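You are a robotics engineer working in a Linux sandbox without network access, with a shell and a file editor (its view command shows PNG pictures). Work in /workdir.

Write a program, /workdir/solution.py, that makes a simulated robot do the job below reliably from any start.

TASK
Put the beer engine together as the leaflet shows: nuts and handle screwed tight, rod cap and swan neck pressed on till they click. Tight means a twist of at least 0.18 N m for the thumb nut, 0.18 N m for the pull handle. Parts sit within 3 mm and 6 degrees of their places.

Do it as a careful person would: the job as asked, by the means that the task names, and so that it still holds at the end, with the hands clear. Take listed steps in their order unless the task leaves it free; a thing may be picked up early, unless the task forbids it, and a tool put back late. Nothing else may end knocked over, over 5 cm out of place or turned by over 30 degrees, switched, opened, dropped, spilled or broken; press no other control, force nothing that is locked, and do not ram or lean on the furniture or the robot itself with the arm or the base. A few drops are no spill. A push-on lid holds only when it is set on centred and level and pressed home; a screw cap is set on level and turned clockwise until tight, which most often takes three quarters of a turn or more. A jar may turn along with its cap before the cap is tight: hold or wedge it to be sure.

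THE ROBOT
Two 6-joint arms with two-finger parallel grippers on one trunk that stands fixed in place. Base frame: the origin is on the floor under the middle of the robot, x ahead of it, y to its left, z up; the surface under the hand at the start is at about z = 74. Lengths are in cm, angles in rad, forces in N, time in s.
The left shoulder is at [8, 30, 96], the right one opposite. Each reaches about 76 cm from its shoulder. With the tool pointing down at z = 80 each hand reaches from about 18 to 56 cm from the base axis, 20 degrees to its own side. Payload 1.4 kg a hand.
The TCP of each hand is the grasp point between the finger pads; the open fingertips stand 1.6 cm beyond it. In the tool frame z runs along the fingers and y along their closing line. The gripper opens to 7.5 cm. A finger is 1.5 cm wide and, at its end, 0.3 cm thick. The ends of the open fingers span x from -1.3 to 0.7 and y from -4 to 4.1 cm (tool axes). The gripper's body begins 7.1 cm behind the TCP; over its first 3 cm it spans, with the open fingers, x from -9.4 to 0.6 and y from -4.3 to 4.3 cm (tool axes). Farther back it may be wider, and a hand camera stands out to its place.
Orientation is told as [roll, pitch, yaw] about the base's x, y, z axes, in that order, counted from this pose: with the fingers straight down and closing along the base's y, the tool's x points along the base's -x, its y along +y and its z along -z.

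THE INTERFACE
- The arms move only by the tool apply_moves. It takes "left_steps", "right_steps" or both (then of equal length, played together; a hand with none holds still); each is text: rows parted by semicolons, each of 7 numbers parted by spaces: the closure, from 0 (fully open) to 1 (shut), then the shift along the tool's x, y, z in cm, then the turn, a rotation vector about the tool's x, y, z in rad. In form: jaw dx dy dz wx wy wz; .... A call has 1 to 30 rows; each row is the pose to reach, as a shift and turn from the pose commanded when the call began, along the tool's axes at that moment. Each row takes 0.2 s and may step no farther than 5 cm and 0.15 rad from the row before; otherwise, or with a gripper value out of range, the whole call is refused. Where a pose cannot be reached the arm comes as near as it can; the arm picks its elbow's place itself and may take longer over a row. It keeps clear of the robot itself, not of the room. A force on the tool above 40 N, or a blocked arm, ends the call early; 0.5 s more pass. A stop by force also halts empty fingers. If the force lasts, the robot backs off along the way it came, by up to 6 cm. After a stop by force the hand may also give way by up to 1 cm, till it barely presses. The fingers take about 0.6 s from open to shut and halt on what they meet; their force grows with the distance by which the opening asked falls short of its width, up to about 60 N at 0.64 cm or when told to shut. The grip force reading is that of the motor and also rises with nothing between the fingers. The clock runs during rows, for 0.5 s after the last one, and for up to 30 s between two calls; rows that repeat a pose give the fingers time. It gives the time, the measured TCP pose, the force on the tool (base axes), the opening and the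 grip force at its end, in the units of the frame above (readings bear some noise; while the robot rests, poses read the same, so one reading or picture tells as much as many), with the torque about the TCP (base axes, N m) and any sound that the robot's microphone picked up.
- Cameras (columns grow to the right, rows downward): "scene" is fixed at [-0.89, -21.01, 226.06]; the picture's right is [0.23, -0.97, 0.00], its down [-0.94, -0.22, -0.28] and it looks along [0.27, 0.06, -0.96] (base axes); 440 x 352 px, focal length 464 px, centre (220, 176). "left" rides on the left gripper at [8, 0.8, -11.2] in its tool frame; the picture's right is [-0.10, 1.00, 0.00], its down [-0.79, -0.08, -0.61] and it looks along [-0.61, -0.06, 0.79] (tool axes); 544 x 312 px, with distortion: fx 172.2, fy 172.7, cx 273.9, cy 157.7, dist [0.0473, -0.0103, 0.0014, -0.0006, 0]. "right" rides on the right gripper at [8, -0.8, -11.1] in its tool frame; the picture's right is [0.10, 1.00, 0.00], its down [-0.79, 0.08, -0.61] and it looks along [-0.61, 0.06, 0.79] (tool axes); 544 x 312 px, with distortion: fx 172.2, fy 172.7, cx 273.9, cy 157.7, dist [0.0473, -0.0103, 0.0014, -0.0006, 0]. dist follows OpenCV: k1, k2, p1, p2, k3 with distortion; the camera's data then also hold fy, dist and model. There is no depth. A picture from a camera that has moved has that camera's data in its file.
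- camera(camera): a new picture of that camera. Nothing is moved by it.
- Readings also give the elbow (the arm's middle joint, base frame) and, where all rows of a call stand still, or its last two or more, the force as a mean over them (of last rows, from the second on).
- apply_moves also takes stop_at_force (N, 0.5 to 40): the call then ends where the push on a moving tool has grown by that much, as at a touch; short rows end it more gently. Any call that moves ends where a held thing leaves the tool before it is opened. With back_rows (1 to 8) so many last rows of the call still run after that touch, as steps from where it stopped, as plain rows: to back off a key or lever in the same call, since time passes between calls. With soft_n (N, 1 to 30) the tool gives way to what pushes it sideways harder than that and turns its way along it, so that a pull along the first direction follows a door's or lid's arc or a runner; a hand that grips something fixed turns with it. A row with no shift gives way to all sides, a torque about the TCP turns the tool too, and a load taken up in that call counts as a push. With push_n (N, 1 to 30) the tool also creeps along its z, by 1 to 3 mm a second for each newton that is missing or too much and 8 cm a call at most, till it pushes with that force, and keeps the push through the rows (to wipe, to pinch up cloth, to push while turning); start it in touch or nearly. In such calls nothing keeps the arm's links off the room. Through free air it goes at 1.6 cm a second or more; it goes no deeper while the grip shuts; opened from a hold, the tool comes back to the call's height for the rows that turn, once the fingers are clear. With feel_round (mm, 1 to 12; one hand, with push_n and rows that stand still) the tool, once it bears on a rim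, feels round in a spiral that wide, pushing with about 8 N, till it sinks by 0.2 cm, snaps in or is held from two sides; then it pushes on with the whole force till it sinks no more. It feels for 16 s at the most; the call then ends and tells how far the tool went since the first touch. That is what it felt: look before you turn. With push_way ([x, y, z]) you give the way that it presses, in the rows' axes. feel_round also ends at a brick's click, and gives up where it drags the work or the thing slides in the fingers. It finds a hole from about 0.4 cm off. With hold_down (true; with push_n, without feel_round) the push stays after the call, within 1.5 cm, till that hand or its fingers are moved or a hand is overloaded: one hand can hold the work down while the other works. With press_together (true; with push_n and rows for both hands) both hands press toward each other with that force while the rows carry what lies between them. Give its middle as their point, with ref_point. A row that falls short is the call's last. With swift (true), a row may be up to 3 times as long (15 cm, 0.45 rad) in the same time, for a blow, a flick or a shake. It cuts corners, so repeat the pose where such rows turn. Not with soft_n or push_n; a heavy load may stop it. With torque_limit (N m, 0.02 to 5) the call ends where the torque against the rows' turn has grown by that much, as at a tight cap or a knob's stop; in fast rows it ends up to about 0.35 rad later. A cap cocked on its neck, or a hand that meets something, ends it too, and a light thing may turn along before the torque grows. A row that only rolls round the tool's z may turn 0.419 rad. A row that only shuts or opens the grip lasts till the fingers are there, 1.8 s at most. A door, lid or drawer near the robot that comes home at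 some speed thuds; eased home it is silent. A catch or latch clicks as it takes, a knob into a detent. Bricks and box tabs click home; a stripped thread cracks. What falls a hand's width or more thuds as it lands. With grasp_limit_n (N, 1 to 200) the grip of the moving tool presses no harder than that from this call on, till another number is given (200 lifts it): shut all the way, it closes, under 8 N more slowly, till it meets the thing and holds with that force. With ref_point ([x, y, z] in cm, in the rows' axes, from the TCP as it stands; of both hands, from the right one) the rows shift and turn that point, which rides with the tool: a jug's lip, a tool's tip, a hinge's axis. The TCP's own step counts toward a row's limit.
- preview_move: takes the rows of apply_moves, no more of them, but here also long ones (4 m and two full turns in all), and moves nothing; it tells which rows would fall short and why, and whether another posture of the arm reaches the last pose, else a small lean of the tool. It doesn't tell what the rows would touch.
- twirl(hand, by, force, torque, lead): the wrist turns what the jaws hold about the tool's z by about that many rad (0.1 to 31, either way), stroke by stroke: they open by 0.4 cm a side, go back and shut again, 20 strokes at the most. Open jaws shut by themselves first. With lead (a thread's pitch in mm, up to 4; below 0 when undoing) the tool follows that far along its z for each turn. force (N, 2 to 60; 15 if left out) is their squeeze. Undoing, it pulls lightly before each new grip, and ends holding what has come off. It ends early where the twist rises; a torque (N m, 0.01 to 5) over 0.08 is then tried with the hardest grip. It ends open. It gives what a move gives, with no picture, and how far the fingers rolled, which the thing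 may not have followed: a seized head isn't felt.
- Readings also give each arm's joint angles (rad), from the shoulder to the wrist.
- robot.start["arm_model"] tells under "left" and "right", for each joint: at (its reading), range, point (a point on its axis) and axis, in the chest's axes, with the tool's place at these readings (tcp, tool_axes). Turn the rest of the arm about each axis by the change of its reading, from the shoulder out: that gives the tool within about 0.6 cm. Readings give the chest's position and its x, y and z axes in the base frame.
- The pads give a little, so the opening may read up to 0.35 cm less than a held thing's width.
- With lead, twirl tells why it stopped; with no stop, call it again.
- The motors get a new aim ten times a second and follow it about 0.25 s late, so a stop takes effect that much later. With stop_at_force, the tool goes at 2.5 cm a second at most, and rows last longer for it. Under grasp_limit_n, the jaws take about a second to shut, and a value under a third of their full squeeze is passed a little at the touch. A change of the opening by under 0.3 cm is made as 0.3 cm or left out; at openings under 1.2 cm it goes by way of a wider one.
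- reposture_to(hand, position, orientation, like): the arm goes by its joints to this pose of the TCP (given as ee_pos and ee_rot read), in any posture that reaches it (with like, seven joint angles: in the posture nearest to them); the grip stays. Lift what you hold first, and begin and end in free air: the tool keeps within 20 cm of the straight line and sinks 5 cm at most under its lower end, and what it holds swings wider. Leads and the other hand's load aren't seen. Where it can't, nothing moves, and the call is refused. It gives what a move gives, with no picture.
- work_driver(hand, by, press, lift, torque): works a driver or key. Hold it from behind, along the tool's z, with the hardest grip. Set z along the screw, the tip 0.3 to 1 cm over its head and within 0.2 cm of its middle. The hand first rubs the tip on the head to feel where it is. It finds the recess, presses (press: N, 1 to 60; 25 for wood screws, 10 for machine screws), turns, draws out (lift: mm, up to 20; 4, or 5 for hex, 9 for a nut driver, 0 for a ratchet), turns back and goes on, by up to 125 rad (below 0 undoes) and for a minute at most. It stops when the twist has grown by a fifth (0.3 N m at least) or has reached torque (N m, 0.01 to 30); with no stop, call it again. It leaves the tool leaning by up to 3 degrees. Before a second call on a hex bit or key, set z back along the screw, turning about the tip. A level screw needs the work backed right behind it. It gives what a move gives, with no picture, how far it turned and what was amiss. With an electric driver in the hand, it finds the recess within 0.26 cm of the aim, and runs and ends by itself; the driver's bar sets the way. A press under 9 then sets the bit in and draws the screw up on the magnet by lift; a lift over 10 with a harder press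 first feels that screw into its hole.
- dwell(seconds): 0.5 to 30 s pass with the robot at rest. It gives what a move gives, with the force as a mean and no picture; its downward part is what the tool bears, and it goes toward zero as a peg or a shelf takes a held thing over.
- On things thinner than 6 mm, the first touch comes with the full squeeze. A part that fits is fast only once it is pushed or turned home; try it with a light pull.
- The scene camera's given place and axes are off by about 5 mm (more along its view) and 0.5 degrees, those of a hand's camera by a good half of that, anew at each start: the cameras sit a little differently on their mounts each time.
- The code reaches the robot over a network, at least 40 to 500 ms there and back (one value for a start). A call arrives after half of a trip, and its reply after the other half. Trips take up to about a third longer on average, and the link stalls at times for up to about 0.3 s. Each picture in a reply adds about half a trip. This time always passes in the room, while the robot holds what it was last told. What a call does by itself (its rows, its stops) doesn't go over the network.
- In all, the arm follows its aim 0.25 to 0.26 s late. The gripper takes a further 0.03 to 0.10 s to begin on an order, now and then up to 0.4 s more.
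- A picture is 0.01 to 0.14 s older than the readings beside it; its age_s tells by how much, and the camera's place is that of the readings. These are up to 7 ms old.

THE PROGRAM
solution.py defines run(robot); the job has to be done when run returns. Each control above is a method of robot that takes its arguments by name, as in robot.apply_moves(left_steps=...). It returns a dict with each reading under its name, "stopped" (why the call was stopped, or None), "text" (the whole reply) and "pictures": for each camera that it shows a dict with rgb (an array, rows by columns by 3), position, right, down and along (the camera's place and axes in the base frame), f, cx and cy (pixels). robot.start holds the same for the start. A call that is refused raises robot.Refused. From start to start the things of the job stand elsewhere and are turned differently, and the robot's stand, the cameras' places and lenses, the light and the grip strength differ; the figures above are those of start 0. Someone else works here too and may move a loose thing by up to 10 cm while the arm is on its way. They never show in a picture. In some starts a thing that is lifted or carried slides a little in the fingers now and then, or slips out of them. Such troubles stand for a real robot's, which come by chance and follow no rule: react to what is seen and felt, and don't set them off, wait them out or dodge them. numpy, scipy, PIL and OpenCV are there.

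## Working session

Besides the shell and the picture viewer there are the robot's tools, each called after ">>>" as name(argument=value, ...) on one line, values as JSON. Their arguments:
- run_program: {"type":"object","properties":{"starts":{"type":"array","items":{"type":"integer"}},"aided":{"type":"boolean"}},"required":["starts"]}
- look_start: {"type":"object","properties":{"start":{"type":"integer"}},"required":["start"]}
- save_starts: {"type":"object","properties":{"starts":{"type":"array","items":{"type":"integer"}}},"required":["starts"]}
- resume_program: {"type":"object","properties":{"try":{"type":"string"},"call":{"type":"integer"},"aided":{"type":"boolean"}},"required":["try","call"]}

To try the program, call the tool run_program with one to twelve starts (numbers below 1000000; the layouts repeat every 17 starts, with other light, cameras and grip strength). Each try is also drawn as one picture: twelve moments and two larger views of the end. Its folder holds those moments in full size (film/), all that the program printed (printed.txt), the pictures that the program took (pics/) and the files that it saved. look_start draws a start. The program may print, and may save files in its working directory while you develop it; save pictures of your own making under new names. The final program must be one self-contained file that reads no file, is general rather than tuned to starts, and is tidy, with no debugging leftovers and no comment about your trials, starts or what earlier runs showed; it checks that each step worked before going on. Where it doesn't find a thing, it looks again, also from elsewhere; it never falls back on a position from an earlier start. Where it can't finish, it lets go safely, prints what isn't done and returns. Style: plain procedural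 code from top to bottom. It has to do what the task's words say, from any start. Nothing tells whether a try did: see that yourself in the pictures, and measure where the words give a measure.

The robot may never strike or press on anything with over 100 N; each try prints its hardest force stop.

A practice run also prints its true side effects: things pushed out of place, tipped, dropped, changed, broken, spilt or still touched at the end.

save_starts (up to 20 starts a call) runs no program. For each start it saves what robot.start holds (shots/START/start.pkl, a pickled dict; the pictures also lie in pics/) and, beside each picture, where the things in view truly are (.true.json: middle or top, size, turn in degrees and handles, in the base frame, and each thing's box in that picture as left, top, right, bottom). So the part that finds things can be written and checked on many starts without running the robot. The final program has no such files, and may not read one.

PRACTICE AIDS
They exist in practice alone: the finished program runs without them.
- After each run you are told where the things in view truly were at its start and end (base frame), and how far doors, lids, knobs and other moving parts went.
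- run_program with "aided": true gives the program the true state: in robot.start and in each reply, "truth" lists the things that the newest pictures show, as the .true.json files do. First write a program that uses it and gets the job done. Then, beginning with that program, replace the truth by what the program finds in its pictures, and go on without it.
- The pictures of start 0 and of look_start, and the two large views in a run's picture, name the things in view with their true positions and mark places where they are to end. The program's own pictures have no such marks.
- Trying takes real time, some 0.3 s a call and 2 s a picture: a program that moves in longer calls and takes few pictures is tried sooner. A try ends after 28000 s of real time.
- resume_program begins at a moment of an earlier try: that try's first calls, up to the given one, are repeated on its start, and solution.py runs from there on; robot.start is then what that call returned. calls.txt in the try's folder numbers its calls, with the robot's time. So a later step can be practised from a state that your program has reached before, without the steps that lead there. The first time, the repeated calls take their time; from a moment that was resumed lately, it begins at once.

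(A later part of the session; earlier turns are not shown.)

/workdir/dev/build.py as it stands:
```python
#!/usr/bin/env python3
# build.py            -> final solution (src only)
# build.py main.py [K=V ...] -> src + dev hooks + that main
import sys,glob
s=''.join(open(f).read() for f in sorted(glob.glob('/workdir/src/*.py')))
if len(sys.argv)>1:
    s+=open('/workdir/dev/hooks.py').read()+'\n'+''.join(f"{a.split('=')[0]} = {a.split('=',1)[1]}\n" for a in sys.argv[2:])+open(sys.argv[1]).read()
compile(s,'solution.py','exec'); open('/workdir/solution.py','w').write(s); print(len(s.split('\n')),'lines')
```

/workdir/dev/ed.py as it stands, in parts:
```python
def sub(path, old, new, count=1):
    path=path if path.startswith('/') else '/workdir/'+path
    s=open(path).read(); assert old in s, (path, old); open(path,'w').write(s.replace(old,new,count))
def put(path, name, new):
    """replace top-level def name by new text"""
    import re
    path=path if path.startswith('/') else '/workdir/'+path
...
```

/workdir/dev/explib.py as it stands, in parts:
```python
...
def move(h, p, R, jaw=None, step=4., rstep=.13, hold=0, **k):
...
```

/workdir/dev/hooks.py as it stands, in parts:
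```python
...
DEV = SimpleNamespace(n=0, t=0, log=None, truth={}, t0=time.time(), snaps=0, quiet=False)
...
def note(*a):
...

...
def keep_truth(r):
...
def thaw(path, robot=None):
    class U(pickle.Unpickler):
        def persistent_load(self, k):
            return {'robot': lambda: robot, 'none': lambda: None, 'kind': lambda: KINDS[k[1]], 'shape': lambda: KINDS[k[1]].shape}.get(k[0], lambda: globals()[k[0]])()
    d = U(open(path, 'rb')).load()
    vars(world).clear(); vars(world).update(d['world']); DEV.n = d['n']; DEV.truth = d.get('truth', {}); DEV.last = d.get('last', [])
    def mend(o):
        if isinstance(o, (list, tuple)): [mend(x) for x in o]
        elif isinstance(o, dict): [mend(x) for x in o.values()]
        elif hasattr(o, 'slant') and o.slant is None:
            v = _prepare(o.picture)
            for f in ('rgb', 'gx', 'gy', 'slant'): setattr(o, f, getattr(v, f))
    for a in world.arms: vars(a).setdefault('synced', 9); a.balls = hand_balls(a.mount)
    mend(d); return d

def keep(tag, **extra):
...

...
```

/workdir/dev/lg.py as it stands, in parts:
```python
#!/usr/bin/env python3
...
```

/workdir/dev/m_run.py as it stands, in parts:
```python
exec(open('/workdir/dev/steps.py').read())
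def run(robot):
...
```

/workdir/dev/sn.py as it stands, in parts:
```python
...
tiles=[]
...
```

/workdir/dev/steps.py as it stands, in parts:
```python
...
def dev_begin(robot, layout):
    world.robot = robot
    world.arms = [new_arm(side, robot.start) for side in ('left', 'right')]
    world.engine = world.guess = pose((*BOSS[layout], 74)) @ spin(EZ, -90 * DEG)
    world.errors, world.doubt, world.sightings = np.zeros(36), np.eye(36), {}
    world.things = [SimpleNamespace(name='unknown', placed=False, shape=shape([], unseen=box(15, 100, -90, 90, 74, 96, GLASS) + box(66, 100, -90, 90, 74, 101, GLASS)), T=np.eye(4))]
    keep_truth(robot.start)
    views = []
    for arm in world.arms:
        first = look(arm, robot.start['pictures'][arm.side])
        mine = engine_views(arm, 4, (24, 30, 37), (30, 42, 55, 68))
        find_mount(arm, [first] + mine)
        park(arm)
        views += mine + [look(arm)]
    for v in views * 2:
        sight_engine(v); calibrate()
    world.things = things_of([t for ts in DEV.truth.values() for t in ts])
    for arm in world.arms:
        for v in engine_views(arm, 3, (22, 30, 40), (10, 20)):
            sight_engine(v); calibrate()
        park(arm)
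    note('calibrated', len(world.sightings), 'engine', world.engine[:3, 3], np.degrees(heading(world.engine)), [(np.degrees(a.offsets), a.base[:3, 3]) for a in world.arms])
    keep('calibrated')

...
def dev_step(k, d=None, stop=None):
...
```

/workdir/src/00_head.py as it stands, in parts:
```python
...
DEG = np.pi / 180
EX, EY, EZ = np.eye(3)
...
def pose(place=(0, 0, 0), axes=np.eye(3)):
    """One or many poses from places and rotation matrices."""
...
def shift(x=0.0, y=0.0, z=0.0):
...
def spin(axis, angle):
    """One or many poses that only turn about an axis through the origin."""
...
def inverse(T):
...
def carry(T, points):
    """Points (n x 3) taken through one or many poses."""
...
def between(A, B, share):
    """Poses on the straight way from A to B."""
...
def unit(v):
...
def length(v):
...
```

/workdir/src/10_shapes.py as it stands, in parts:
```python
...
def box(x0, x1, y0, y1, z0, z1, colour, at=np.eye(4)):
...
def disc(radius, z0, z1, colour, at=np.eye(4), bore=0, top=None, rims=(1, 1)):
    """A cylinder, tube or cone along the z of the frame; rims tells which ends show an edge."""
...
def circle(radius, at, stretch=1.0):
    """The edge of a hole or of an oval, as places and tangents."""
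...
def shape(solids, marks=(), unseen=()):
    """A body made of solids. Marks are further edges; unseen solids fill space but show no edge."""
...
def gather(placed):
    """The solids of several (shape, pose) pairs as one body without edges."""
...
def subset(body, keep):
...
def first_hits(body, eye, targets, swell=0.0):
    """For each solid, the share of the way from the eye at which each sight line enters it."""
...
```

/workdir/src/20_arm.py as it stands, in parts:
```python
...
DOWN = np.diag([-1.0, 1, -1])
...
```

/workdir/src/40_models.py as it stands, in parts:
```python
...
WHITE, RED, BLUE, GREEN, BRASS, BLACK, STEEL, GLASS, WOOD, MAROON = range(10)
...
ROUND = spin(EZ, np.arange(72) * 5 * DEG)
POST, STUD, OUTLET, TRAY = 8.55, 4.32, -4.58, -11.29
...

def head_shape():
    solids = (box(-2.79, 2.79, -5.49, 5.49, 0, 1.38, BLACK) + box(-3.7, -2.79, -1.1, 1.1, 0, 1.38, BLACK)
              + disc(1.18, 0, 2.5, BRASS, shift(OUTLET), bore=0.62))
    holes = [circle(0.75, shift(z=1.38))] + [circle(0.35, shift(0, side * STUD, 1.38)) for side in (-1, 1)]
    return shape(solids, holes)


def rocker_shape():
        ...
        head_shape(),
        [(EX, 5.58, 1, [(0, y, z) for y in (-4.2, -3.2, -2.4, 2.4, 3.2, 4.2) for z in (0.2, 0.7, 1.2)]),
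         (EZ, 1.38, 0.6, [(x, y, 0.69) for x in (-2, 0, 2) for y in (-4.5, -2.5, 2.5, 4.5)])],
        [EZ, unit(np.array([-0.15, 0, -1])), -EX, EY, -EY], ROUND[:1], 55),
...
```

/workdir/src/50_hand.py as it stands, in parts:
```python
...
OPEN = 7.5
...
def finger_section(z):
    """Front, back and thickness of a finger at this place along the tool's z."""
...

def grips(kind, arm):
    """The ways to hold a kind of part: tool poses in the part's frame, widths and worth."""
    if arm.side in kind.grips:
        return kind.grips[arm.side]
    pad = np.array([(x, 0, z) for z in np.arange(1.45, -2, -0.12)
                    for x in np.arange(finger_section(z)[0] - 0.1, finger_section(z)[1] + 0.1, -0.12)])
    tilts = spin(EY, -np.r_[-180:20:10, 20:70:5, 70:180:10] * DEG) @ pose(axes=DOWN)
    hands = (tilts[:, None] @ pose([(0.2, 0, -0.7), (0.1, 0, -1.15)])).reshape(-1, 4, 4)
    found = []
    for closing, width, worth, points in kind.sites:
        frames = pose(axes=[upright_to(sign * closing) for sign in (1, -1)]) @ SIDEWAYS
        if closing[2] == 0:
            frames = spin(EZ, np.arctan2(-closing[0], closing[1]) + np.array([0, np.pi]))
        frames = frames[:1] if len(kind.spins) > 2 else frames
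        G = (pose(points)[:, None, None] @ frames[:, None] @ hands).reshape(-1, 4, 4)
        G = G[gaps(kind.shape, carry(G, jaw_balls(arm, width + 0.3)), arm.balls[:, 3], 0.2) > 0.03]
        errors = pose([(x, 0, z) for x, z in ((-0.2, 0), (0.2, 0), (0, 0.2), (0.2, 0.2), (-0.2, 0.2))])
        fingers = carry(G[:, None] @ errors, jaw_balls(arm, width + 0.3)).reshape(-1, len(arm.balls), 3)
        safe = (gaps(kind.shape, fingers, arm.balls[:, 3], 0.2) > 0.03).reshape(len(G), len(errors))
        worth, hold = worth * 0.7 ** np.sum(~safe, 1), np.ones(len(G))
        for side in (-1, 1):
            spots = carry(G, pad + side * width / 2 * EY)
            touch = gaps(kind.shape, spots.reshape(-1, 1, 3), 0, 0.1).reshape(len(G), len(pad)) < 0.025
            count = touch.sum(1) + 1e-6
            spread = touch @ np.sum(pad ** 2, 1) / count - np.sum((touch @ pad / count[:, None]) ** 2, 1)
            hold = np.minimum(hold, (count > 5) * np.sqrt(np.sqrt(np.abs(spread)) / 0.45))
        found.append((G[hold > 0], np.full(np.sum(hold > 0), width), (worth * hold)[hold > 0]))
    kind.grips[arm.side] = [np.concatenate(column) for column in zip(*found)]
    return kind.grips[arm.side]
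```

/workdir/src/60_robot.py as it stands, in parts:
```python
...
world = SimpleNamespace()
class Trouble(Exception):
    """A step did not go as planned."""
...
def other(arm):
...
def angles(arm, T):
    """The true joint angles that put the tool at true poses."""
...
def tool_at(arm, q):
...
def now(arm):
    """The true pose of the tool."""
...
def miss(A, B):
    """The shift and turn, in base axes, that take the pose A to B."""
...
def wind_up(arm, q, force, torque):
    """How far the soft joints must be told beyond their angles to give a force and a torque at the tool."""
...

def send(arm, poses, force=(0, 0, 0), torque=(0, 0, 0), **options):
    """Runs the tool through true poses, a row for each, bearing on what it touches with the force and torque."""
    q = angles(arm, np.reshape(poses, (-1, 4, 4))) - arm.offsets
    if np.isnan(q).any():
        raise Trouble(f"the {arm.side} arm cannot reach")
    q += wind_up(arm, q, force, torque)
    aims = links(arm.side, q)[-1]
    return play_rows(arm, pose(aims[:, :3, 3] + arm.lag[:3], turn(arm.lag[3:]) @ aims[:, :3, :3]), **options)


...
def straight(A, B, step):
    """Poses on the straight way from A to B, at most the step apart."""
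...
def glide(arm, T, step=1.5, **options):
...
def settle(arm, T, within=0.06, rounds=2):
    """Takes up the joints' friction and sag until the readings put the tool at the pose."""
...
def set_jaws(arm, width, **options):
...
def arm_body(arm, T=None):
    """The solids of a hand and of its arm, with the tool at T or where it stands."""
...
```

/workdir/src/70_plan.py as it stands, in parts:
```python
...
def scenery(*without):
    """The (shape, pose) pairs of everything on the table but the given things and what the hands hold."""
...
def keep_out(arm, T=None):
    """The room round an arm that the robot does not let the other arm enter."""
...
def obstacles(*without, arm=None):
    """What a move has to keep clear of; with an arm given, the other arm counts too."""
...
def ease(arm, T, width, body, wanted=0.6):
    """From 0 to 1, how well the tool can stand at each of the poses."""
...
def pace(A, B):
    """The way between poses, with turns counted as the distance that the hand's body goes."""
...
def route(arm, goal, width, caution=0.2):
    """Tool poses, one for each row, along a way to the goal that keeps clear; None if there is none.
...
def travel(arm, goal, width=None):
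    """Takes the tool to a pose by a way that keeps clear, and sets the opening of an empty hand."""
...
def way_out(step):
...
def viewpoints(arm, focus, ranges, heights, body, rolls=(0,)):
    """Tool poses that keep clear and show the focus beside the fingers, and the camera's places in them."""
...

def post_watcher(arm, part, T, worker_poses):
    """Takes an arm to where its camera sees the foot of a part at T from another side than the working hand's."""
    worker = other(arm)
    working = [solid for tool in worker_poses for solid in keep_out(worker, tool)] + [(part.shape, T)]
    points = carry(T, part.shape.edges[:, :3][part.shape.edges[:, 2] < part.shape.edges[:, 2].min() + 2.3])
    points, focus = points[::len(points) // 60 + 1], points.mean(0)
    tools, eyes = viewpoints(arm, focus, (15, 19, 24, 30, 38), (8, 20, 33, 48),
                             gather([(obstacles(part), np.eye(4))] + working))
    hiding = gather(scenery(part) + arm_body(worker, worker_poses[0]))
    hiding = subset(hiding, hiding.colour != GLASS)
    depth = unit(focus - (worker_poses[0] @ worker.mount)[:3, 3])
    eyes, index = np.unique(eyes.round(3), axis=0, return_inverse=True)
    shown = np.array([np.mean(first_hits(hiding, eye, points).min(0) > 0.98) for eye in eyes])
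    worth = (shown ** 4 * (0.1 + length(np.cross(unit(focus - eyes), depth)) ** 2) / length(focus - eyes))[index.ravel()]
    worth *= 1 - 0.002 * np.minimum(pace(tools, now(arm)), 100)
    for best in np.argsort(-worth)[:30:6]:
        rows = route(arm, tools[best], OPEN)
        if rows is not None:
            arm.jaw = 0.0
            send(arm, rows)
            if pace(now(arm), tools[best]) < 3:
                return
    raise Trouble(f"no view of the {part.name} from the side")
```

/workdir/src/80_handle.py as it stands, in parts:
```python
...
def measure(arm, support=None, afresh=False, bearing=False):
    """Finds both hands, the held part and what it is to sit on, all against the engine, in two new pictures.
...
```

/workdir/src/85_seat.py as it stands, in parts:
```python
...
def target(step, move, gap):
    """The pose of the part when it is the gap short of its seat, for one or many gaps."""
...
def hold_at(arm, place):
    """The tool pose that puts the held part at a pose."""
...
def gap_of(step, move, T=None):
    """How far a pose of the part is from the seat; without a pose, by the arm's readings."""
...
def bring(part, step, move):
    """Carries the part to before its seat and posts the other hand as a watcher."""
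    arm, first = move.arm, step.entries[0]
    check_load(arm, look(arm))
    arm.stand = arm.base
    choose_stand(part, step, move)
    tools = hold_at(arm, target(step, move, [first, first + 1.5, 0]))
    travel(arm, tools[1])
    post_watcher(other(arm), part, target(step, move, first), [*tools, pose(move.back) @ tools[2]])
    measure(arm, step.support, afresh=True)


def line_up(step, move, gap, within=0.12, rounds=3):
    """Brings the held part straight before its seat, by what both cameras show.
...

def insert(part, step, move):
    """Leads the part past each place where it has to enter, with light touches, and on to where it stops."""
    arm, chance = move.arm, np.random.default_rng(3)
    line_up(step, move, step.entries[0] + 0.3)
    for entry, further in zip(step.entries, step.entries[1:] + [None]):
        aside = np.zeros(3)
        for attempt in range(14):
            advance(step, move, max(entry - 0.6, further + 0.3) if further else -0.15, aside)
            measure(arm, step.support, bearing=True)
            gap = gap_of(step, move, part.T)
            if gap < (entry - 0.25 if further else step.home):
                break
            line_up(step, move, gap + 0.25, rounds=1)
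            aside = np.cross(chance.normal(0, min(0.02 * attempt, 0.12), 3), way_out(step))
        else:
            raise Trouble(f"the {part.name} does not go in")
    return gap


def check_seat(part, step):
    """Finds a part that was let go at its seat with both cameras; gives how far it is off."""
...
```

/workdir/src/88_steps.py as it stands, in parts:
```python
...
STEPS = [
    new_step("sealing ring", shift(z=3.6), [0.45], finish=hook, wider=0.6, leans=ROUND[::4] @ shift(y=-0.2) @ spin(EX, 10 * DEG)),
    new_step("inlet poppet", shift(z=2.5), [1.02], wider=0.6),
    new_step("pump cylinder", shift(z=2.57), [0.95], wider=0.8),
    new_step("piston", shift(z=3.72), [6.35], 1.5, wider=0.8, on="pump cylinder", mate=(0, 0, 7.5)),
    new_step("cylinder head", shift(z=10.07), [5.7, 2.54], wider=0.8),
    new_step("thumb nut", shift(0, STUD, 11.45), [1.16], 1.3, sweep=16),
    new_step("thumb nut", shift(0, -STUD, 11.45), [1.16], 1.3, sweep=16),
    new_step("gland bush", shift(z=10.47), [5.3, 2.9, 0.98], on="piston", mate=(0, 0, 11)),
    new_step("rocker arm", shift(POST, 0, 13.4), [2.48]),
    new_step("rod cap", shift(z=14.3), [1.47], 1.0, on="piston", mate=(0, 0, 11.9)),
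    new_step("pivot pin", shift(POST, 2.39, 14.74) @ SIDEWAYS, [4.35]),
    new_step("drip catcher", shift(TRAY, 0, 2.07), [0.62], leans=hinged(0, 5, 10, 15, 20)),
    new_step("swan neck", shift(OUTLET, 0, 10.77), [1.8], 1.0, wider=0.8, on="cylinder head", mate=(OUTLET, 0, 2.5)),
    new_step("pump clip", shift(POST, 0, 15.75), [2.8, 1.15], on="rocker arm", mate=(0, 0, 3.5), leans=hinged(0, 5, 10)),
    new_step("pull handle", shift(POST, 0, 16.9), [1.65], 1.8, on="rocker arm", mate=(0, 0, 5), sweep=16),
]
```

View /workdir/tmp/a.png

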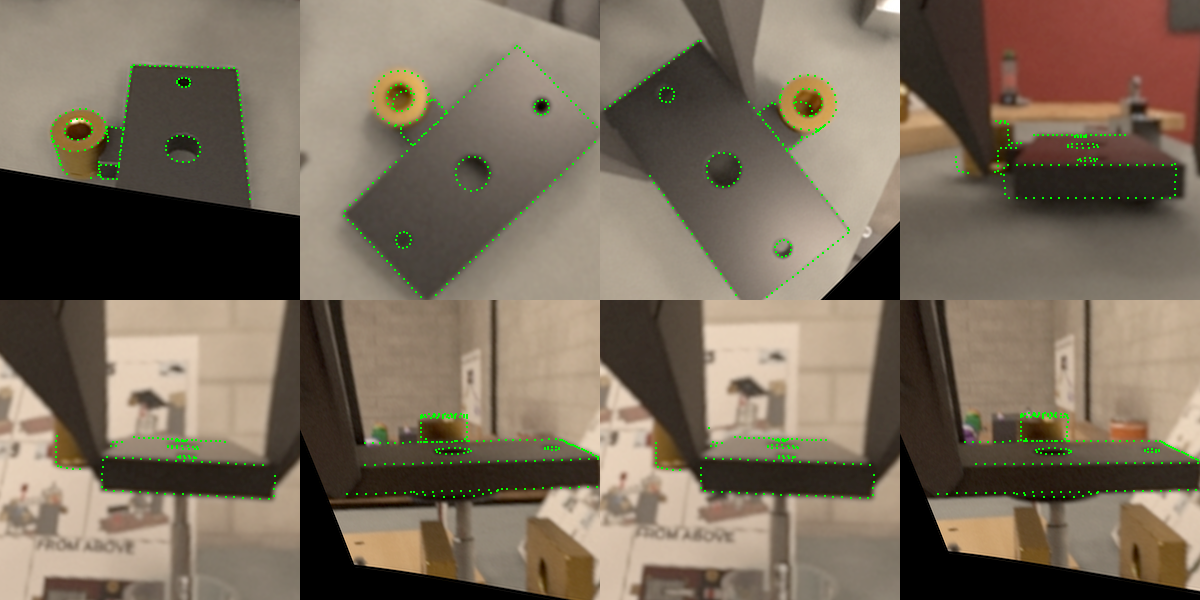

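```bash
cd /workdir && export OMP_NUM_THREADS=1 OPENBLAS_NUM_THREADS=1 && python3 - <<'E'
exec(open('dev/ed.py').read())
put('src/40_models.py','head_shape','''
def head_shape():
    solids = (box(-2.79, 2.79, -5.5, 5.5, 0.4, 1.5, BLACK) + box(-3.7, -2.79, -1.08, 1.08, 0.4, 1.5, BLACK)
              + disc(2.25, 0, 0.4, BLACK, rims=(1, 0)) + disc(1.19, 0.42, 2.58, BRASS, shift(OUTLET), bore=0.6))
    holes = [circle(0.76, shift(z=1.5))] + [circle(0.36, shift(0, side * STUD, 1.5)) for side in (-1, 1)]
    return shape(solids, holes)
''')
sub('src/40_models.py',"for z in (0.2, 0.7, 1.2)]),","for z in (0.5, 0.9, 1.3)]),")
sub('src/40_models.py',"(EZ, 1.38, 0.6, [(x, y, 0.69) for x in (-2, 0, 2) for y in (-4.5, -2.5, 2.5, 4.5)])","(EZ, 1.1, 0.6, [(x, y, 0.95) for x in (-2, 0, 2) for y in (-4.5, -3.3, 3.3, 4.5)])")
sub('src/88_steps.py','shift(z=10.07), [5.7, 2.54]','shift(z=9.67), [6.05, 2.54]')
sub('src/88_steps.py','shift(0, STUD, 11.45), [1.16], 1.3, sweep','shift(0, STUD, 11.17), [1.44], 1.7, screw, sweep')
sub('src/88_steps.py','shift(0, -STUD, 11.45), [1.16], 1.3, sweep','shift(0, -STUD, 11.17), [1.44], 1.7, screw, sweep')
sub('src/88_steps.py','shift(z=10.47), [5.3, 2.9, 0.98]','shift(z=10.19), [5.53, 3.22, 0.98]')
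sub('src/88_steps.py','shift(OUTLET, 0, 10.77), [1.8], 1.0,','shift(OUTLET, 0, 10.45), [1.8], 1.0, press,')
sub('src/88_steps.py','[1.47], 1.0,','[1.42], 1.0, press,')
sub('src/88_steps.py','[1.65], 1.8,','[1.65], 1.9, screw,')
sub('src/88_steps.py','[6.35], 1.5, wider','[6.35], 0.35, wider')
put('src/85_seat.py','advance','''
def advance(step, move, gap, most, aside=(0, 0, 0)):
    """Moves the held part along its way until the readings put it at the gap, or the most force does not move it."""
    arm, way = move.arm, -way_out(step)
    soft, force, here = softness(arm, way), 0, gap_of(step, move)
    told, bearing = here, 0
    while here > gap + 0.08:
        goal = max(here - min(0.7, most * soft), gap)
        limit = most - (here - goal) / soft
        force, rows = min(force, limit), int(abs(told - goal) / 0.16) + 2
        send(arm, hold_at(arm, pose(aside) @ target(step, move, np.linspace(told, goal, rows)[1:])),
             np.outer(np.linspace(bearing, force, rows)[1:], way))
        gone, here, told, bearing = here - gap_of(step, move), gap_of(step, move), goal, force
        if gone < 0.1 and force > limit - 1:
            return
        force = max(force + 0.8 * (here - goal) / soft, 0)


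def seen_gap(part, step, move):
    measure(move.arm, step.support, bearing=True)
    return gap_of(step, move, part.T)


def enter(part, step, move, entry):
    """Tries with light touches until the part has found the hole or peg that it meets at this gap."""
    line_up(step, move, entry + 0.3)
    for attempt in range(8):
        aside = np.cross(world.chance.normal(0, min(0.03 * attempt, 0.12), 3), way_out(step))
        advance(step, move, entry - 0.6, 7, aside)
        gap = seen_gap(part, step, move)
        if gap < max(entry - 0.25, step.home):
            return gap
        line_up(step, move, entry + 0.3, rounds=2)
    raise Trouble(f"the {part.name} does not find its way in")
''')
put('src/85_seat.py','insert','''
def insert(part, step, move):
    """Leads the part past each place where it has to enter, and on till it is home; gives the gap that is left."""
    gap = enter(part, step, move, step.entries[0])
    for entry in step.entries[1:]:
        advance(step, move, entry + 0.7, 10)
        gap = enter(part, step, move, entry)
    for most in (10, 18, 26):
        if gap > step.home:
            advance(step, move, gap_of(step, move) - gap - 0.15, most)
            gap = seen_gap(part, step, move)
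    if gap > step.home:
        raise Trouble(f"the {part.name} does not go home")
    return gap
''')
sub('src/60_robot.py','def send(','''def softness(arm, way):
    """How far the joints let the tool fall short for each newton that it pushes along the way."""
    q = angles(arm, now(arm))[None]
    return (tool_at(arm, q + wind_up(arm, q, way, 0 * way)) - tool_at(arm, q))[0, :3, 3] @ way


def send(''')
put('src/70_plan.py','post_watcher','''
def post_watcher(arm, part, places, worker_poses):
    """Takes an arm to where its camera sees the foot of a part, at each of its places, from the working hand's side."""
    worker = other(arm)
    working = [solid for tool in worker_poses for solid in keep_out(worker, tool)] + [(part.shape, T) for T in places]
    foot = part.shape.edges[:, :3][part.shape.edges[:, 2] < part.shape.edges[:, 2].min() + 2.6]
    points = carry(places, foot[::len(foot) // 40 + 1])
    focus = points.mean((0, 1))
    tools, eyes = viewpoints(arm, focus, (15, 19, 24, 30, 38), (8, 20, 33, 48),
                             gather([(obstacles(part), np.eye(4))] + working))
    eyes, index = np.unique(eyes.round(3), axis=0, return_inverse=True)
    worth = (0.1 + length(np.cross(unit(focus - eyes), unit(focus - (worker_poses[0] @ worker.mount)[:3, 3]))) ** 2)
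    for spots, tool in zip(points, worker_poses):
        hiding = gather(scenery(part) + arm_body(worker, tool))
        hiding = subset(hiding, hiding.colour != GLASS)
        worth *= np.array([0.1 + np.mean(first_hits(hiding, eye, spots).min(0) > 0.97) for eye in eyes]) ** 2
    worth = (worth / length(focus - eyes))[index.ravel()] * (1 - 0.002 * np.minimum(pace(tools, now(arm)), 100))
    u, v, depth = np.moveaxis(carry(inverse(tools @ arm.mount), points.reshape(-1, 3)), -1, 0)
    worth *= np.mean((np.abs(u) < 1.4 * depth) & (v > -0.8 * depth) & (v < 0.05 * depth), 1) ** 2
    for best in np.argsort(-worth)[:30:6]:
        rows = route(arm, tools[best], OPEN)
        if rows is not None:
            arm.jaw = 0.0
            send(arm, rows)
            if pace(now(arm), tools[best]) < 3:
                return
    raise Trouble(f"no view of the {part.name} from the side")
''')
sub('src/85_seat.py','''    tools = hold_at(arm, target(step, move, [first, first + 1.5, 0]))
    travel(arm, tools[1])
    post_watcher(other(arm), part, target(step, move, first), [*tools, pose(move.back) @ tools[2]])
''','''    places = target(step, move, [first, 0, first + 1.5])
    tools = hold_at(arm, places)
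    travel(arm, tools[2])
    swept = [turned(tools[1], places[1], angle) for angle in np.arange(1, step.sweep, 5) * 5 * DEG]
    post_watcher(other(arm), part, places[:2], [*tools, pose(move.back) @ tools[1], *swept])
''')
open('src/86_finish.py','a').write('''

def turned(T, axis, angle):
    """A pose after one or many clockwise turns about the z of the axis's frame."""
    return axis @ spin(EZ, -angle) @ inverse(axis) @ T


def press(part, step, move):
    """Presses the held part on, ever harder, until it clicks."""
    arm, way = move.arm, -way_out(step)
    goal = hold_at(arm, target(step, move, gap_of(step, move)))
    for force in range(8, 36, 3):
        reply = send(arm, [goal] * 2, force * way)
        if "click" in reply["text"]:
            return
    raise Trouble(f"the {part.name} does not click")


def screw(part, step, move):
    pass
''')
sub('dev/hooks.py',"    for a in world.arms: vars(a).setdefault('synced', 9)","    world.chance = np.random.default_rng(0)\n    for t in world.things:\n        if getattr(t, 'kind', None): t.shape = t.kind.shape\n    for a in world.arms: vars(a).setdefault('synced', 9)")
sub('dev/steps.py',"    keep_truth(robot.start)","    keep_truth(robot.start); world.chance = np.random.default_rng(0)")
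E
cat > dev/m_exp.py <<'E'
exec(open('/workdir/dev/steps.py').read())
def arc_of(arm, part, step, move, width):
    tools = np.array([turned(hold_at(arm, target(step, move, g)), target(step, move, 0), np.arange(0, 140, 5) * DEG) for g in (0, step.entries[0])])
    e = np.min([ease(arm, t, width, obstacles(part)) for t in tools], 0); note('ease', e)
    return (np.argmin(np.r_[e, 0] > 0.3) - 1) * 5 * DEG
def screw(part, step, move):
    arm = move.arm; arc = arc_of(arm, part, step, move, move.width + 0.7); note('arc', arc / DEG)
    axis = pose(part.T[:3, 3]); gap = gap_of(step, move, part.T); held = part.in_hand
    for n in range(24):
        T = target(step, move, gap) @ inverse(held); axis = pose(target(step, move, gap)[:3, 3])
        if n:
            set_jaws(arm, move.width + 0.7)
            send(arm, turned(T, axis, np.linspace(arc, 0, int(arc / 0.12) + 2)[1:]))
            settle(arm, T, 0.1, 1)
            set_jaws(arm, 0, grasp_limit_n=20); part.in_hand = held
        send(arm, turned(T, axis, np.linspace(0, arc, int(arc / 0.1) + 2)[1:]), (0, 0, -3))
        m = miss(now(arm), turned(T, axis, arc))
        tz = arm.torque[2] + np.cross((now(arm)[:3, 3] - axis[:3, 3]) / 100, arm.force)[2]
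        note('STROKE', n, 'miss', m[:3], np.degrees(m[3:]).round(1), 'tz %.2f' % tz)
        gap = seen_gap(part, step, move); note('gap %.2f' % gap)
        keep(f'stroke {n}', part=part, move=move, gap=gap, held=held, arc=arc)
        if gap < 0.15 and tz > 0.4: break
def run(robot):
    try:
        thaw('/workdir/runs/023_start9/ck/0219_done_4.pkl', robot)
        for t in world.things:
            if t.name == 'cylinder head': t.T = world.engine @ STEPS[4].seat
        STEPS[5].finish = screw
        dev_step(5)
    except Exception:
        note(traceback.format_exc())
E
python3 dev/build.py dev/m_exp.py
```

```text
1788 lines
```

>>> resume_program(try="023_start9", call=219, aided=true)

```text
start 9: the program ran to its end; ended at 492 s after 184 calls; force stops 0; side effects: none; picture: runs/025_start9/film.png
truly, at the start (base frame, cm): inlet poppet middle [41.8, 34.7, 75.3], turned 56.0 degrees; sealing ring middle [54.5, -23.8, 77.0], turned -109.0 degrees; pump cylinder middle [45.7, 47.1, 77.7], turned -100.0 degrees; piston middle [35.9, 24.6, 80.0], turned -174.0 degrees; cylinder head middle [34.4, -21.4, 75.3], turned 64.0 degrees; gland bush middle [52.2, 8.4, 75.1], turned -81.0 degrees; rocker arm middle [32.6, -36.9, 76.6], turned 105.0 degrees; pivot pin middle [50.8, -31.0, 76.8], turned -109.0 degrees; drip catcher middle [44.6, 11.4, 75.0], turned 104.0 degrees; pump clip middle [61.0, -53.8, 78.2], turned -145.0 degrees; thumb nut middle [75.2, -20.8, 74.8], turned -41.0 degrees; thumb nut middle [47.8, -10.6, 74.8], turned -122.0 degrees; rod cap middle [39.2, 1.9, 74.9], turned -37.0 degrees; swan neck middle [63.2, 30.1, 82.6], turned -85.0 degrees; pull handle middle [51.9, -37.7, 85.5], turned -109.0 degrees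; parts block middle [59.0, 32.8, 75.0], turned -85.0 degrees
truly, at the end (base frame, cm): pump cylinder middle [62.1, -2.5, 80.4], turned -109.0 degrees; piston middle [62.1, -2.5, 83.8], turned 96.0 degrees; cylinder head middle [62.0, -1.0, 85.0], turned -90.0 degrees; gland bush middle [52.2, 8.4, 75.1], turned -81.0 degrees; rocker arm middle [32.6, -36.9, 76.6], turned 105.0 degrees; pivot pin middle [50.8, -31.0, 76.8], turned -109.0 degrees; drip catcher middle [44.6, 11.4, 75.0], turned 104.0 degrees; pump clip middle [61.0, -53.8, 78.2], turned -145.0 degrees; thumb nut middle [66.3, -2.5, 86.7], turned -106.0 degrees; swan neck middle [63.2, 30.1, 82.6], turned -85.0 degrees; pull handle middle [51.9, -37.7, 85.5], turned -109.0 degrees; leaflet middle [81.7, 16.6, 87.3], turned -95.0 degrees; parts block middle [59.0, 32.8, 75.0], turned -85.0 degrees; peg board middle [52.4, -29.9, 75.7], turned -109.0 degrees
```

```bash
cd /workdir && python3 dev/lg.py 25 0 999 | cut -c1-170 | grep -v gap | head -70
```

```text
== 025_start9
219 PLAN thumb nut right score .13 final True width 2.6 tilt 55 az 10 G [-1. . 2.18]
221 sight .59 [68] stand [-.05 -.05 -.07] e-t [.02 .02 .] tt 0 z [74.0, 75.6]
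223 sight .35 [64] stand [-.2 -.01 .06] e-t [.08 . .] tt 0 z [74.0, 75.6]
225 sight .24 [59] stand [-.22 -.01 .09] e-t [.1 . .] tt 0 z [74.0, 75.6]
229 load .54 [54] e-t [.01 -.2 .19] tt 1 z [75.9, 77.5]
234 INHAND thumb nut [.1 .02 -.08] [-.2 2.8 .]
234 m [-.3 3.95 13.89] z[-.2 1.5] yaw100.3 sc [.48 .51 .38 .26] e-t [.29 .29 -.12] tt 1 z [87.9, 89.6] 
237 m [-.06 4.03 12.69] z[. .4] yaw100.1 sc [.46 .49 .39 .08] e-t [.25 .36 -.12] tt 2 z [86.7, 88.4] 
240 m [-.02 4.32 13.] z[-.2 -.1] yaw100.0 sc [.48 .52 .38 .1] e-t [.23 .32 -.11] tt 3 z [87.0, 88.8] 
252 m [-.04 4.33 11.88] z[.4 -.1] yaw100.4 sc [.53 .51 .4 .16] e-t [.34 .33 -.13] tt 0 z [86.0, 87.6] 
252 SEATED thumb nut .71 [-.04 4.33 11.88] z[.4 -.1] yaw100.4
252 ease [.93 1. 1. 1. 1. . . . . . . . . . . . . . . . . . . . . . . .]
252 arc 20.0
253 STROKE 0 miss [.15 .05 .21] [.1 -.3 -.2] tz .16
255 m [-.03 4.38 11.87] z[. .3] yaw80.1 sc [.47 .38 .38 .12] e-t [.4 .33 -.14] tt 0 z [86.0, 87.6] 
260 STROKE 1 miss [.09 -.14 .25] [-.2 -.4 -.4] tz .15
262 m [-.21 4.31 11.82] z[.1 -.3] yaw80.5 sc [.45 .43 .39 .16] e-t [.32 .51 -.19] tt 0 z [86.0, 87.6] 
267 STROKE 2 miss [.15 -.09 .19] [-.3 -.5 -1.1] tz .16
269 m [-.2 4.28 11.83] z[.1 -.2] yaw81.0 sc [.47 .41 .39 .21] e-t [.29 .5 -.18] tt 0 z [86.0, 87.6] 
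274 STROKE 3 miss [.19 -.05 .16] [-.2 -.4 -1.] tz .12
276 m [-.07 4.39 11.9] z[.4 .] yaw81.0 sc [.52 .4 .38 .11] e-t [.4 .36 -.11] tt 0 z [86.0, 87.6] 
280 STROKE 4 miss [.11 -.08 -.01] [-.2 -.1 -.7] tz .03
282 m [-.05 4.37 11.87] z[.1 1.1] yaw81.0 sc [.46 .35 .38 .14] e-t [.4 .34 -.14] tt 0 z [86.0, 87.6] 
286 STROKE 5 miss [.19 -.06 .08] [-. -.1 -.6] tz .13
288 m [-.2 4.23 11.81] z[. .4] yaw80.7 sc [.42 .45 .38 .17] e-t [.25 .49 -.2] tt 0 z [86.0, 87.6] 
293 STROKE 6 miss [.17 -.02 .09] [-. -.1 -.9] tz .11
295 m [-.06 4.36 11.88] z[.3 -.] yaw80.8 sc [.5 .39 .39 .12] e-t [.38 .35 -.13] tt 0 z [85.9, 87.6] 
299 STROKE 7 miss [.22 -.07 .14] [-.3 -.6 -.4] tz .16
301 m [-.22 4.18 11.79] z[. .3] yaw80.5 sc [.42 .42 .38 .13] e-t [.2 .51 -.12] tt 0 z [85.9, 87.5] 
305 STROKE 8 miss [.26 -.08 .18] [-.1 -.5 -.7] tz .13
307 m [-.08 4.34 11.86] z[.5 -.2] yaw80.7 sc [.51 .37 .38 .13] e-t [.35 .37 -.05] tt 0 z [85.9, 87.5] 
311 STROKE 9 miss [.13 -.01 .17] [-. -.4 -1.] tz .15
313 m [-.18 4.28 11.81] z[-.1 .1] yaw81.0 sc [.48 .41 .39 .16] e-t [.29 .47 -.1] tt 0 z [85.9, 87.5] 
317 STROKE 10 miss [.26 -.08 .2] [-.2 -.6 -1.1] tz .21
319 m [-.08 4.35 11.84] z[.5 .1] yaw81.0 sc [.51 .37 .38 .13] e-t [.37 .36 -.07] tt 0 z [85.9, 87.5] 
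323 STROKE 11 miss [.16 -.01 .05] [.3 -.3 -.5] tz .14
325 m [.02 4.4 11.89] z[-.1 1.3] yaw80.7 sc [.45 .35 .38 .15] e-t [.43 .28 -.02] tt 0 z [85.9, 87.5] 
330 STROKE 12 miss [.16 -.12 .03] [-.1 -.4 -.7] tz .08
332 m [-.05 4.36 11.81] z[. 1.5] yaw81.1 sc [.44 .4 .38 .16] e-t [.39 .34 -.1] tt 0 z [85.9, 87.5] 
336 STROKE 13 miss [.09 -.01 -.05] [.1 -. -.6] tz .17
338 m [-.17 4.27 11.77] z[-.1 .9] yaw80.7 sc [.41 .42 .38 .15] e-t [.3 .46 -.14] tt 0 z [85.9, 87.5] 
342 STROKE 14 miss [.06 .06 -.09] [.2 . -.6] tz .11
344 m [.01 4.36 11.83] z[-.1 2.2] yaw80.9 sc [.47 .23 .38 .17] e-t [.41 .29 -.08] tt 0 z [85.9, 87.5] 
348 STROKE 15 miss [.1 -.07 -.11] [-.2 . -.7] tz .05
350 m [-.01 4.37 11.85] z[.2 1.5] yaw80.8 sc [.47 .3 .38 .17] e-t [.4 .31 -.06] tt 0 z [85.9, 87.5] 
354 STROKE 16 miss [.17 -.09 .17] [-.2 -.5 -.5] tz .15
356 m [-.21 4.26 11.75] z[.2 .3] yaw80.6 sc [.45 .41 .39 .18] e-t [.28 .5 -.16] tt 0 z [85.9, 87.5] 
360 STROKE 17 miss [.15 -.02 .12] [.3 -.5 -.7] tz .20
362 m [-.05 4.35 11.83] z[-.1 .4] yaw80.8 sc [.49 .39 .38 .14] e-t [.37 .35 -.08] tt 0 z [85.9, 87.5] 
366 STROKE 18 miss [.2 -.07 .15] [-.1 -.4 -.7] tz .12
368 m [-.07 4.35 11.83] z[.4 .4] yaw80.7 sc [.51 .35 .39 .15] e-t [.37 .36 -.08] tt 0 z [85.9, 87.5] 
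373 STROKE 19 miss [.16 -.04 .07] [-.2 -.3 -.9] tz .12
375 m [-.19 4.28 11.73] z[.1 .6] yaw81.0 sc [.43 .36 .4 .15] e-t [.3 .48 -.18] tt 0 z [85.9, 87.5] 
379 STROKE 20 miss [.24 -.1 .04] [-.1 -.5 -.7] tz .01
381 m [-.2 4.22 11.75] z[.1 .3] yaw80.7 sc [.46 .38 .39 .15] e-t [.24 .49 -.16] tt 0 z [85.9, 87.5] 
385 STROKE 21 miss [.22 -.09 .23] [-.2 -.9 -.4] tz .14
387 m [-.2 4.23 11.71] z[-. .2] yaw80.4 sc [.43 .38 .4 .13] e-t [.24 .49 -.2] tt 0 z [85.9, 87.5] 
391 STROKE 22 miss [.16 -.05 .21] [-.1 -.7 -.5] tz .17
393 m [-.2 4.3 11.71] z[. .1] yaw80.6 sc [.44 .38 .39 .14] e-t [.31 .49 -.2] tt 0 z [85.9, 87.5] 
397 STROKE 23 miss [.19 -.12 .05] [-.1 -.5 -.5] tz .14
399 m [-.21 4.27 11.71] z[.1 .3] yaw80.5 sc [.45 .38 .39 .15] e-t [.29 .5 -.2] tt 0 z [85.9, 87.5] 
403 CHECK thumb nut [-.19 4.29 11.8] z[.3 .4] yaw80.5 sc [.18 .19] e-t [.31 .48 -.11] tt 0 z [85.9, 87.5]
```

```bash
cd /workdir && grep -o 'yaw -\?[0-9.]* (est' runs/025_start9/log.txt | awk '{printf "%s ", $2}'; echo; python3 dev/lg.py 25 240 262 all | cut -c1-120 | grep ' \. '; python3 dev/sn.py 25 234 255; ls runs/025_start9; tail -5 runs/025_start9/printed.txt | cut -c1-300
```

```text
-41.0 -41.0 -41.0 -41.0 -19.0 -20.0 -20.0 -18.0 -39.0 -57.0 -77.0 -95.0 -114.0 -134.0 -152.0 -172.0 168.0 150.0 131.0 111.0 93.0 74.0 55.0 36.0 16.0 -2.0 -22.0 -40.0 -57.0 -77.0 -96.0 -115.0 -106.0 
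241  . r 5 at [.15 3.42 14.77] F [0 0 3] w 2.49 
242  . r 2 at [.21 3.44 14.71] F [0 1 6] w 2.49 
243  . r 1 at [.17 3.42 14.61] F [-5 -2 5] w 2.49 
244  . r 1 at [.17 3.4 14.56] F [-8 -3 6] w 2.49 
245  . r 1 at [.2 3.44 14.54] F [-2 0 9] w 2.49 
246  . r 1 at [.19 3.45 14.52] F [-1 0 9] w 2.49 
247  . r 1 at [.19 3.45 14.52] F [-4 0 7] w 2.49 
248  . r 1 at [.17 3.44 14.4] F [-6 -2 8] w 2.49 
249  . r 1 at [.16 3.44 14.4] F [-2 0 8] w 2.49 
250  . r 1 at [.24 3.25 13.82] F [0 1 3] w 2.49 
252 ease [.93 1. 1. 1. 1. . . . . . . . . . . . . . . . . . . . . . . .]
253  . r 4 at [-.09 3.19 13.81] F [-9 -5 3] w 2.49 
256  . r 1 at [.03 2.87 13.2] F [-3 -1 0] w 3.29 
257  . r 3 at [.25 3.52 14.03] F [7 4 0] w 3.29 
258  . r 1 at [.23 3.4 13.9] F [6 4 0] w 3.29 
259  . r 1 {'grasp_limit_n': 20} at [.04 3.43 14.01] F [7 3 0] w 2.48 
260  . r 4 at [-.29 3.25 13.76] F [-7 -6 1] w 2.48 
5 (1080, 1440, 3)
calls.txt
ck
film
film.png
log.txt
moves.txt
pics
printed.txt
snaps
solution.py
```

View /workdir/tmp/a.png

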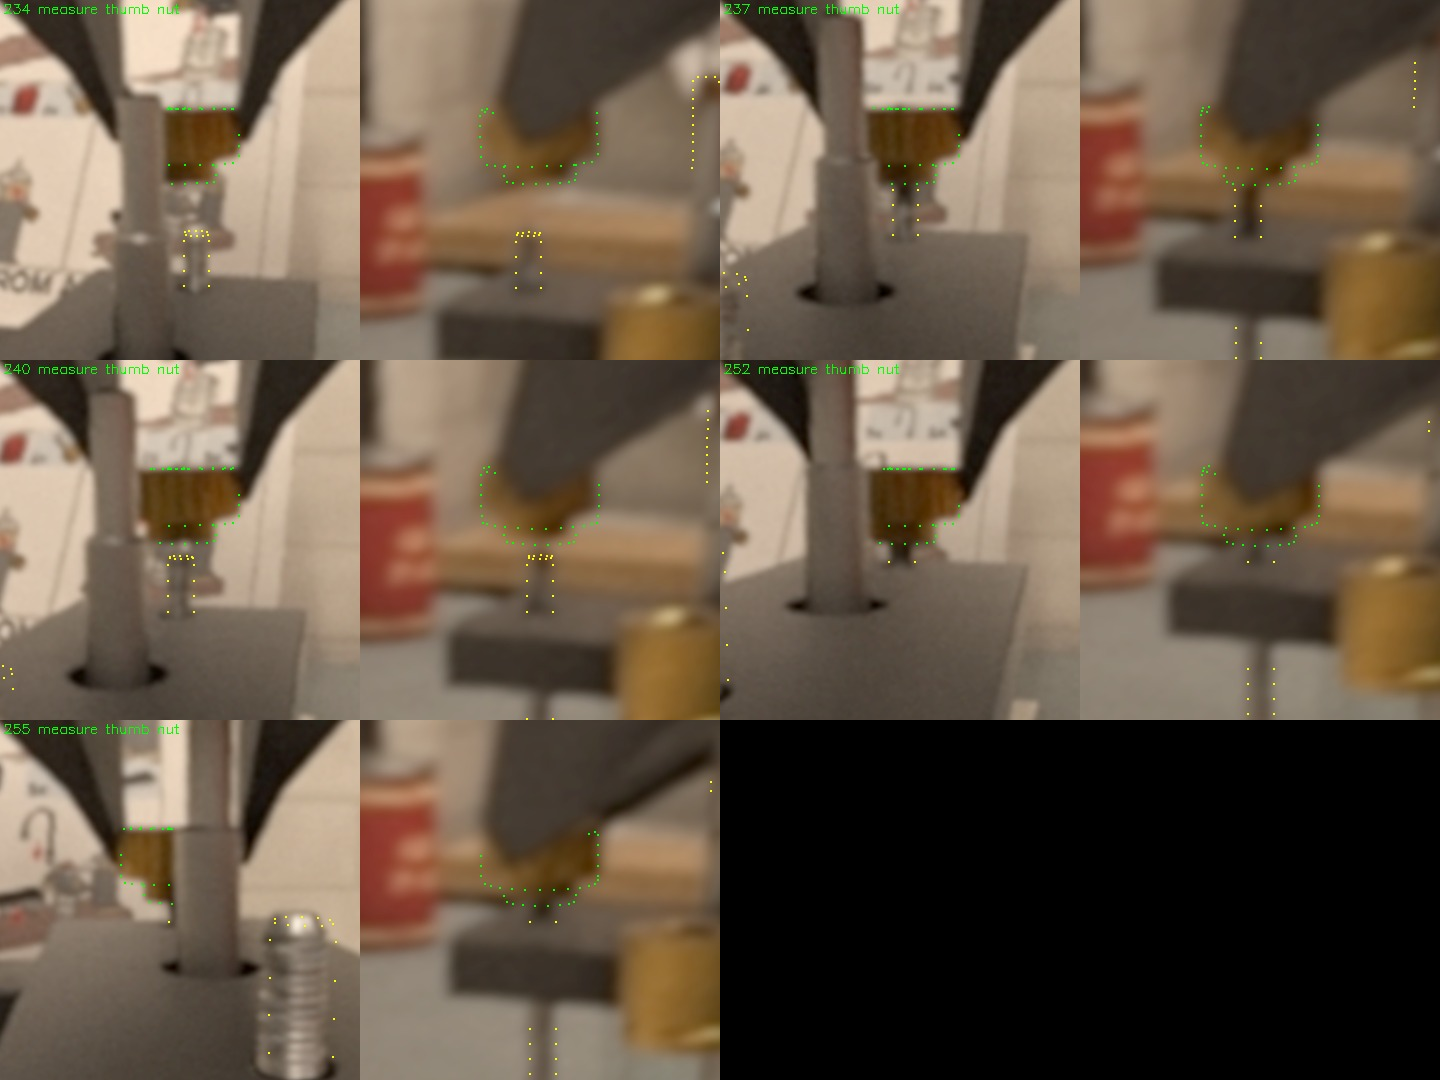

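```bash
cd /workdir && export OMP_NUM_THREADS=1 OPENBLAS_NUM_THREADS=1 && python3 - <<'E'
exec(open('dev/ed.py').read())
sub('src/50_hand.py','''    pad = np.array([(x, 0, z) for z in np.arange(1.45, -2, -0.12)
                    for x in np.arange(finger_section(z)[0] - 0.1, finger_section(z)[1] + 0.1, -0.12)])
''','''    pad = pad_points(-2)
''')
sub('src/50_hand.py','def grips(','''def pad_points(deepest):
    """Points on a finger's inner face, from its tip back to this place along the tool's z."""
    return np.array([(x, 0, z) for z in np.arange(1.45, deepest, -0.12)
                     for x in np.arange(finger_section(z)[0] - 0.1, finger_section(z)[1] + 0.1, -0.12)])


def grips(''')
E
cat > dev/m_exp.py <<'E'
exec(open('/workdir/dev/steps.py').read())
def rolling_round(arm, part, seat, width, rim, floor):
    best = (0, None)
    for tilt in np.arange(30, 76, 5) * DEG:
        hand = spin(EY, -tilt) @ pose(axes=DOWN)
        pad = carry(hand, pad_points(-3))
        rise = floor - pad[:, 2].min()
        run = pad[(pad[:, 2] + rise > rim[0]) & (pad[:, 2] + rise < rim[1]), 0]
        ends = -run.max() + 0.15, -run.min() - 0.15
        corners = pose([(ends[0], -1, rise), (ends[1], -1, rise), (ends[1], 1, rise), (ends[0], 1, rise)] * np.array([1, 0.45, 1])) @ hand
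        tools = seat @ ROUND[:, None] @ corners
        score = ease(arm, tools.reshape(-1, 4, 4), width + 0.9, obstacles(part), 0.45).reshape(-1, 4).min(1) * (ends[1] - ends[0])
        note('tilt', round(tilt / DEG), 'run %.1f' % (ends[1] - ends[0]), 'best %.2f' % score.max(), np.flatnonzero(score > 0.7 * score.max()) * 5)
        if score.max() > best[0]: best = score.max(), tools[score.argmax()]
    return best[1]
def tr(part):
    t = min([t for t in DEV.last if t['name'] == part.name], key=lambda t: length(t['centre'] - part.T[:3, 3])); return f"yaw {t['yaw']} z {t['foot_top_z']} tilt {t['tilt']}"
def run(robot):
    try:
        d = thaw('/workdir/runs/025_start9/ck/0252_seated_5.pkl', robot); part, move, gap = d['part'], d['move'], d['gap']; arm = move.arm
        step = STEPS[5]; step.support = None
        advance(step, move, 0, 12); note('pushed', tr(part))
        gap = seen_gap(part, step, move)
        glide(arm, hold_at(arm, target(step, move, gap)))
        arm.load = None; set_jaws(arm, 3.5)
        corners = rolling_round(arm, part, world.engine @ step.seat, 2.6, (0.6, 1.5), 0.45)
        mid = between(corners[0], corners[3], 0.5)
        glide(arm, mid, 0.5); settle(arm, mid)
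        side = (corners[3] - corners[0])[:3, 3] / 0.9
        for push in (0.3, 0.3, 0.5, 0.5):
            for a, b, s in ((0, 1, -1), (2, 3, 1)):
                P = pose(s * push * side)
                send(arm, np.concatenate([[P @ corners[a]], straight(P @ corners[a], P @ corners[b], 0.7)])); note('half', push, tr(part))
        rows = []
        for a, b, s in ((0, 1, -1), (2, 3, 1)):
            P = pose(s * 0.4 * side); rows += [P @ corners[a], P @ corners[a], *straight(P @ corners[a], P @ corners[b], 0.9), P @ corners[b]]
        for n in range(14):
            send(arm, rows * 2); note('two rounds', len(rows), tr(part))
        send(arm, mid); check_seat(part, step); keep('rolled', part=part, move=move, mid=mid)
    except Exception:
        note(traceback.format_exc())
E
python3 dev/build.py dev/m_exp.py
```

```text
1803 lines
```

>>> resume_program(try="025_start9", call=252, aided=true)

```text
start 9: the program ran to its end; ended at 461 s after 52 calls; force stops 0; side effects: be head is still touched; picture: runs/026_start9/film.png
truly, at the start (base frame, cm): inlet poppet middle [41.8, 34.7, 75.3], turned 56.0 degrees; sealing ring middle [54.5, -23.8, 77.0], turned -109.0 degrees; pump cylinder middle [45.7, 47.1, 77.7], turned -100.0 degrees; piston middle [35.9, 24.6, 80.0], turned -174.0 degrees; cylinder head middle [34.4, -21.4, 75.3], turned 64.0 degrees; gland bush middle [52.2, 8.4, 75.1], turned -81.0 degrees; rocker arm middle [32.6, -36.9, 76.6], turned 105.0 degrees; pivot pin middle [50.8, -31.0, 76.8], turned -109.0 degrees; drip catcher middle [44.6, 11.4, 75.0], turned 104.0 degrees; pump clip middle [61.0, -53.8, 78.2], turned -145.0 degrees; thumb nut middle [75.2, -20.8, 74.8], turned -41.0 degrees; thumb nut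 middle [47.8, -10.6, 74.8], turned -122.0 degrees; rod cap middle [39.2, 1.9, 74.9], turned -37.0 degrees; swan neck middle [63.2, 30.1, 82.6], turned -85.0 degrees; pull handle middle [51.9, -37.7, 85.5], turned -109.0 degrees; parts block middle [59.0, 32.8, 75.0], turned -85.0 degrees
truly, at the end (base frame, cm): pump cylinder middle [62.0, -2.5, 80.4], turned -109.0 degrees; piston middle [62.0, -2.5, 83.8], turned 95.0 degrees; cylinder head middle [61.9, -1.0, 85.0], turned -90.0 degrees; gland bush middle [52.2, 8.4, 75.1], turned -81.0 degrees; rocker arm middle [32.6, -36.9, 76.6], turned 105.0 degrees; pivot pin middle [50.8, -31.0, 76.8], turned -109.0 degrees; drip catcher middle [44.6, 11.4, 75.0], turned 104.0 degrees; pump clip middle [61.0, -53.8, 78.2], turned -145.0 degrees; thumb nut middle [66.3, -2.5, 86.6], turned -159.0 degrees; swan neck middle [63.2, 30.1, 82.6], turned -85.0 degrees; pull handle middle [51.9, -37.7, 85.5], turned -109.0 degrees; leaflet middle [81.7, 16.6, 87.3], turned -95.0 degrees; parts block middle [59.0, 32.8, 75.0], turned -85.0 degrees; peg board middle [52.4, -29.9, 75.7], turned -109.0 degrees
```

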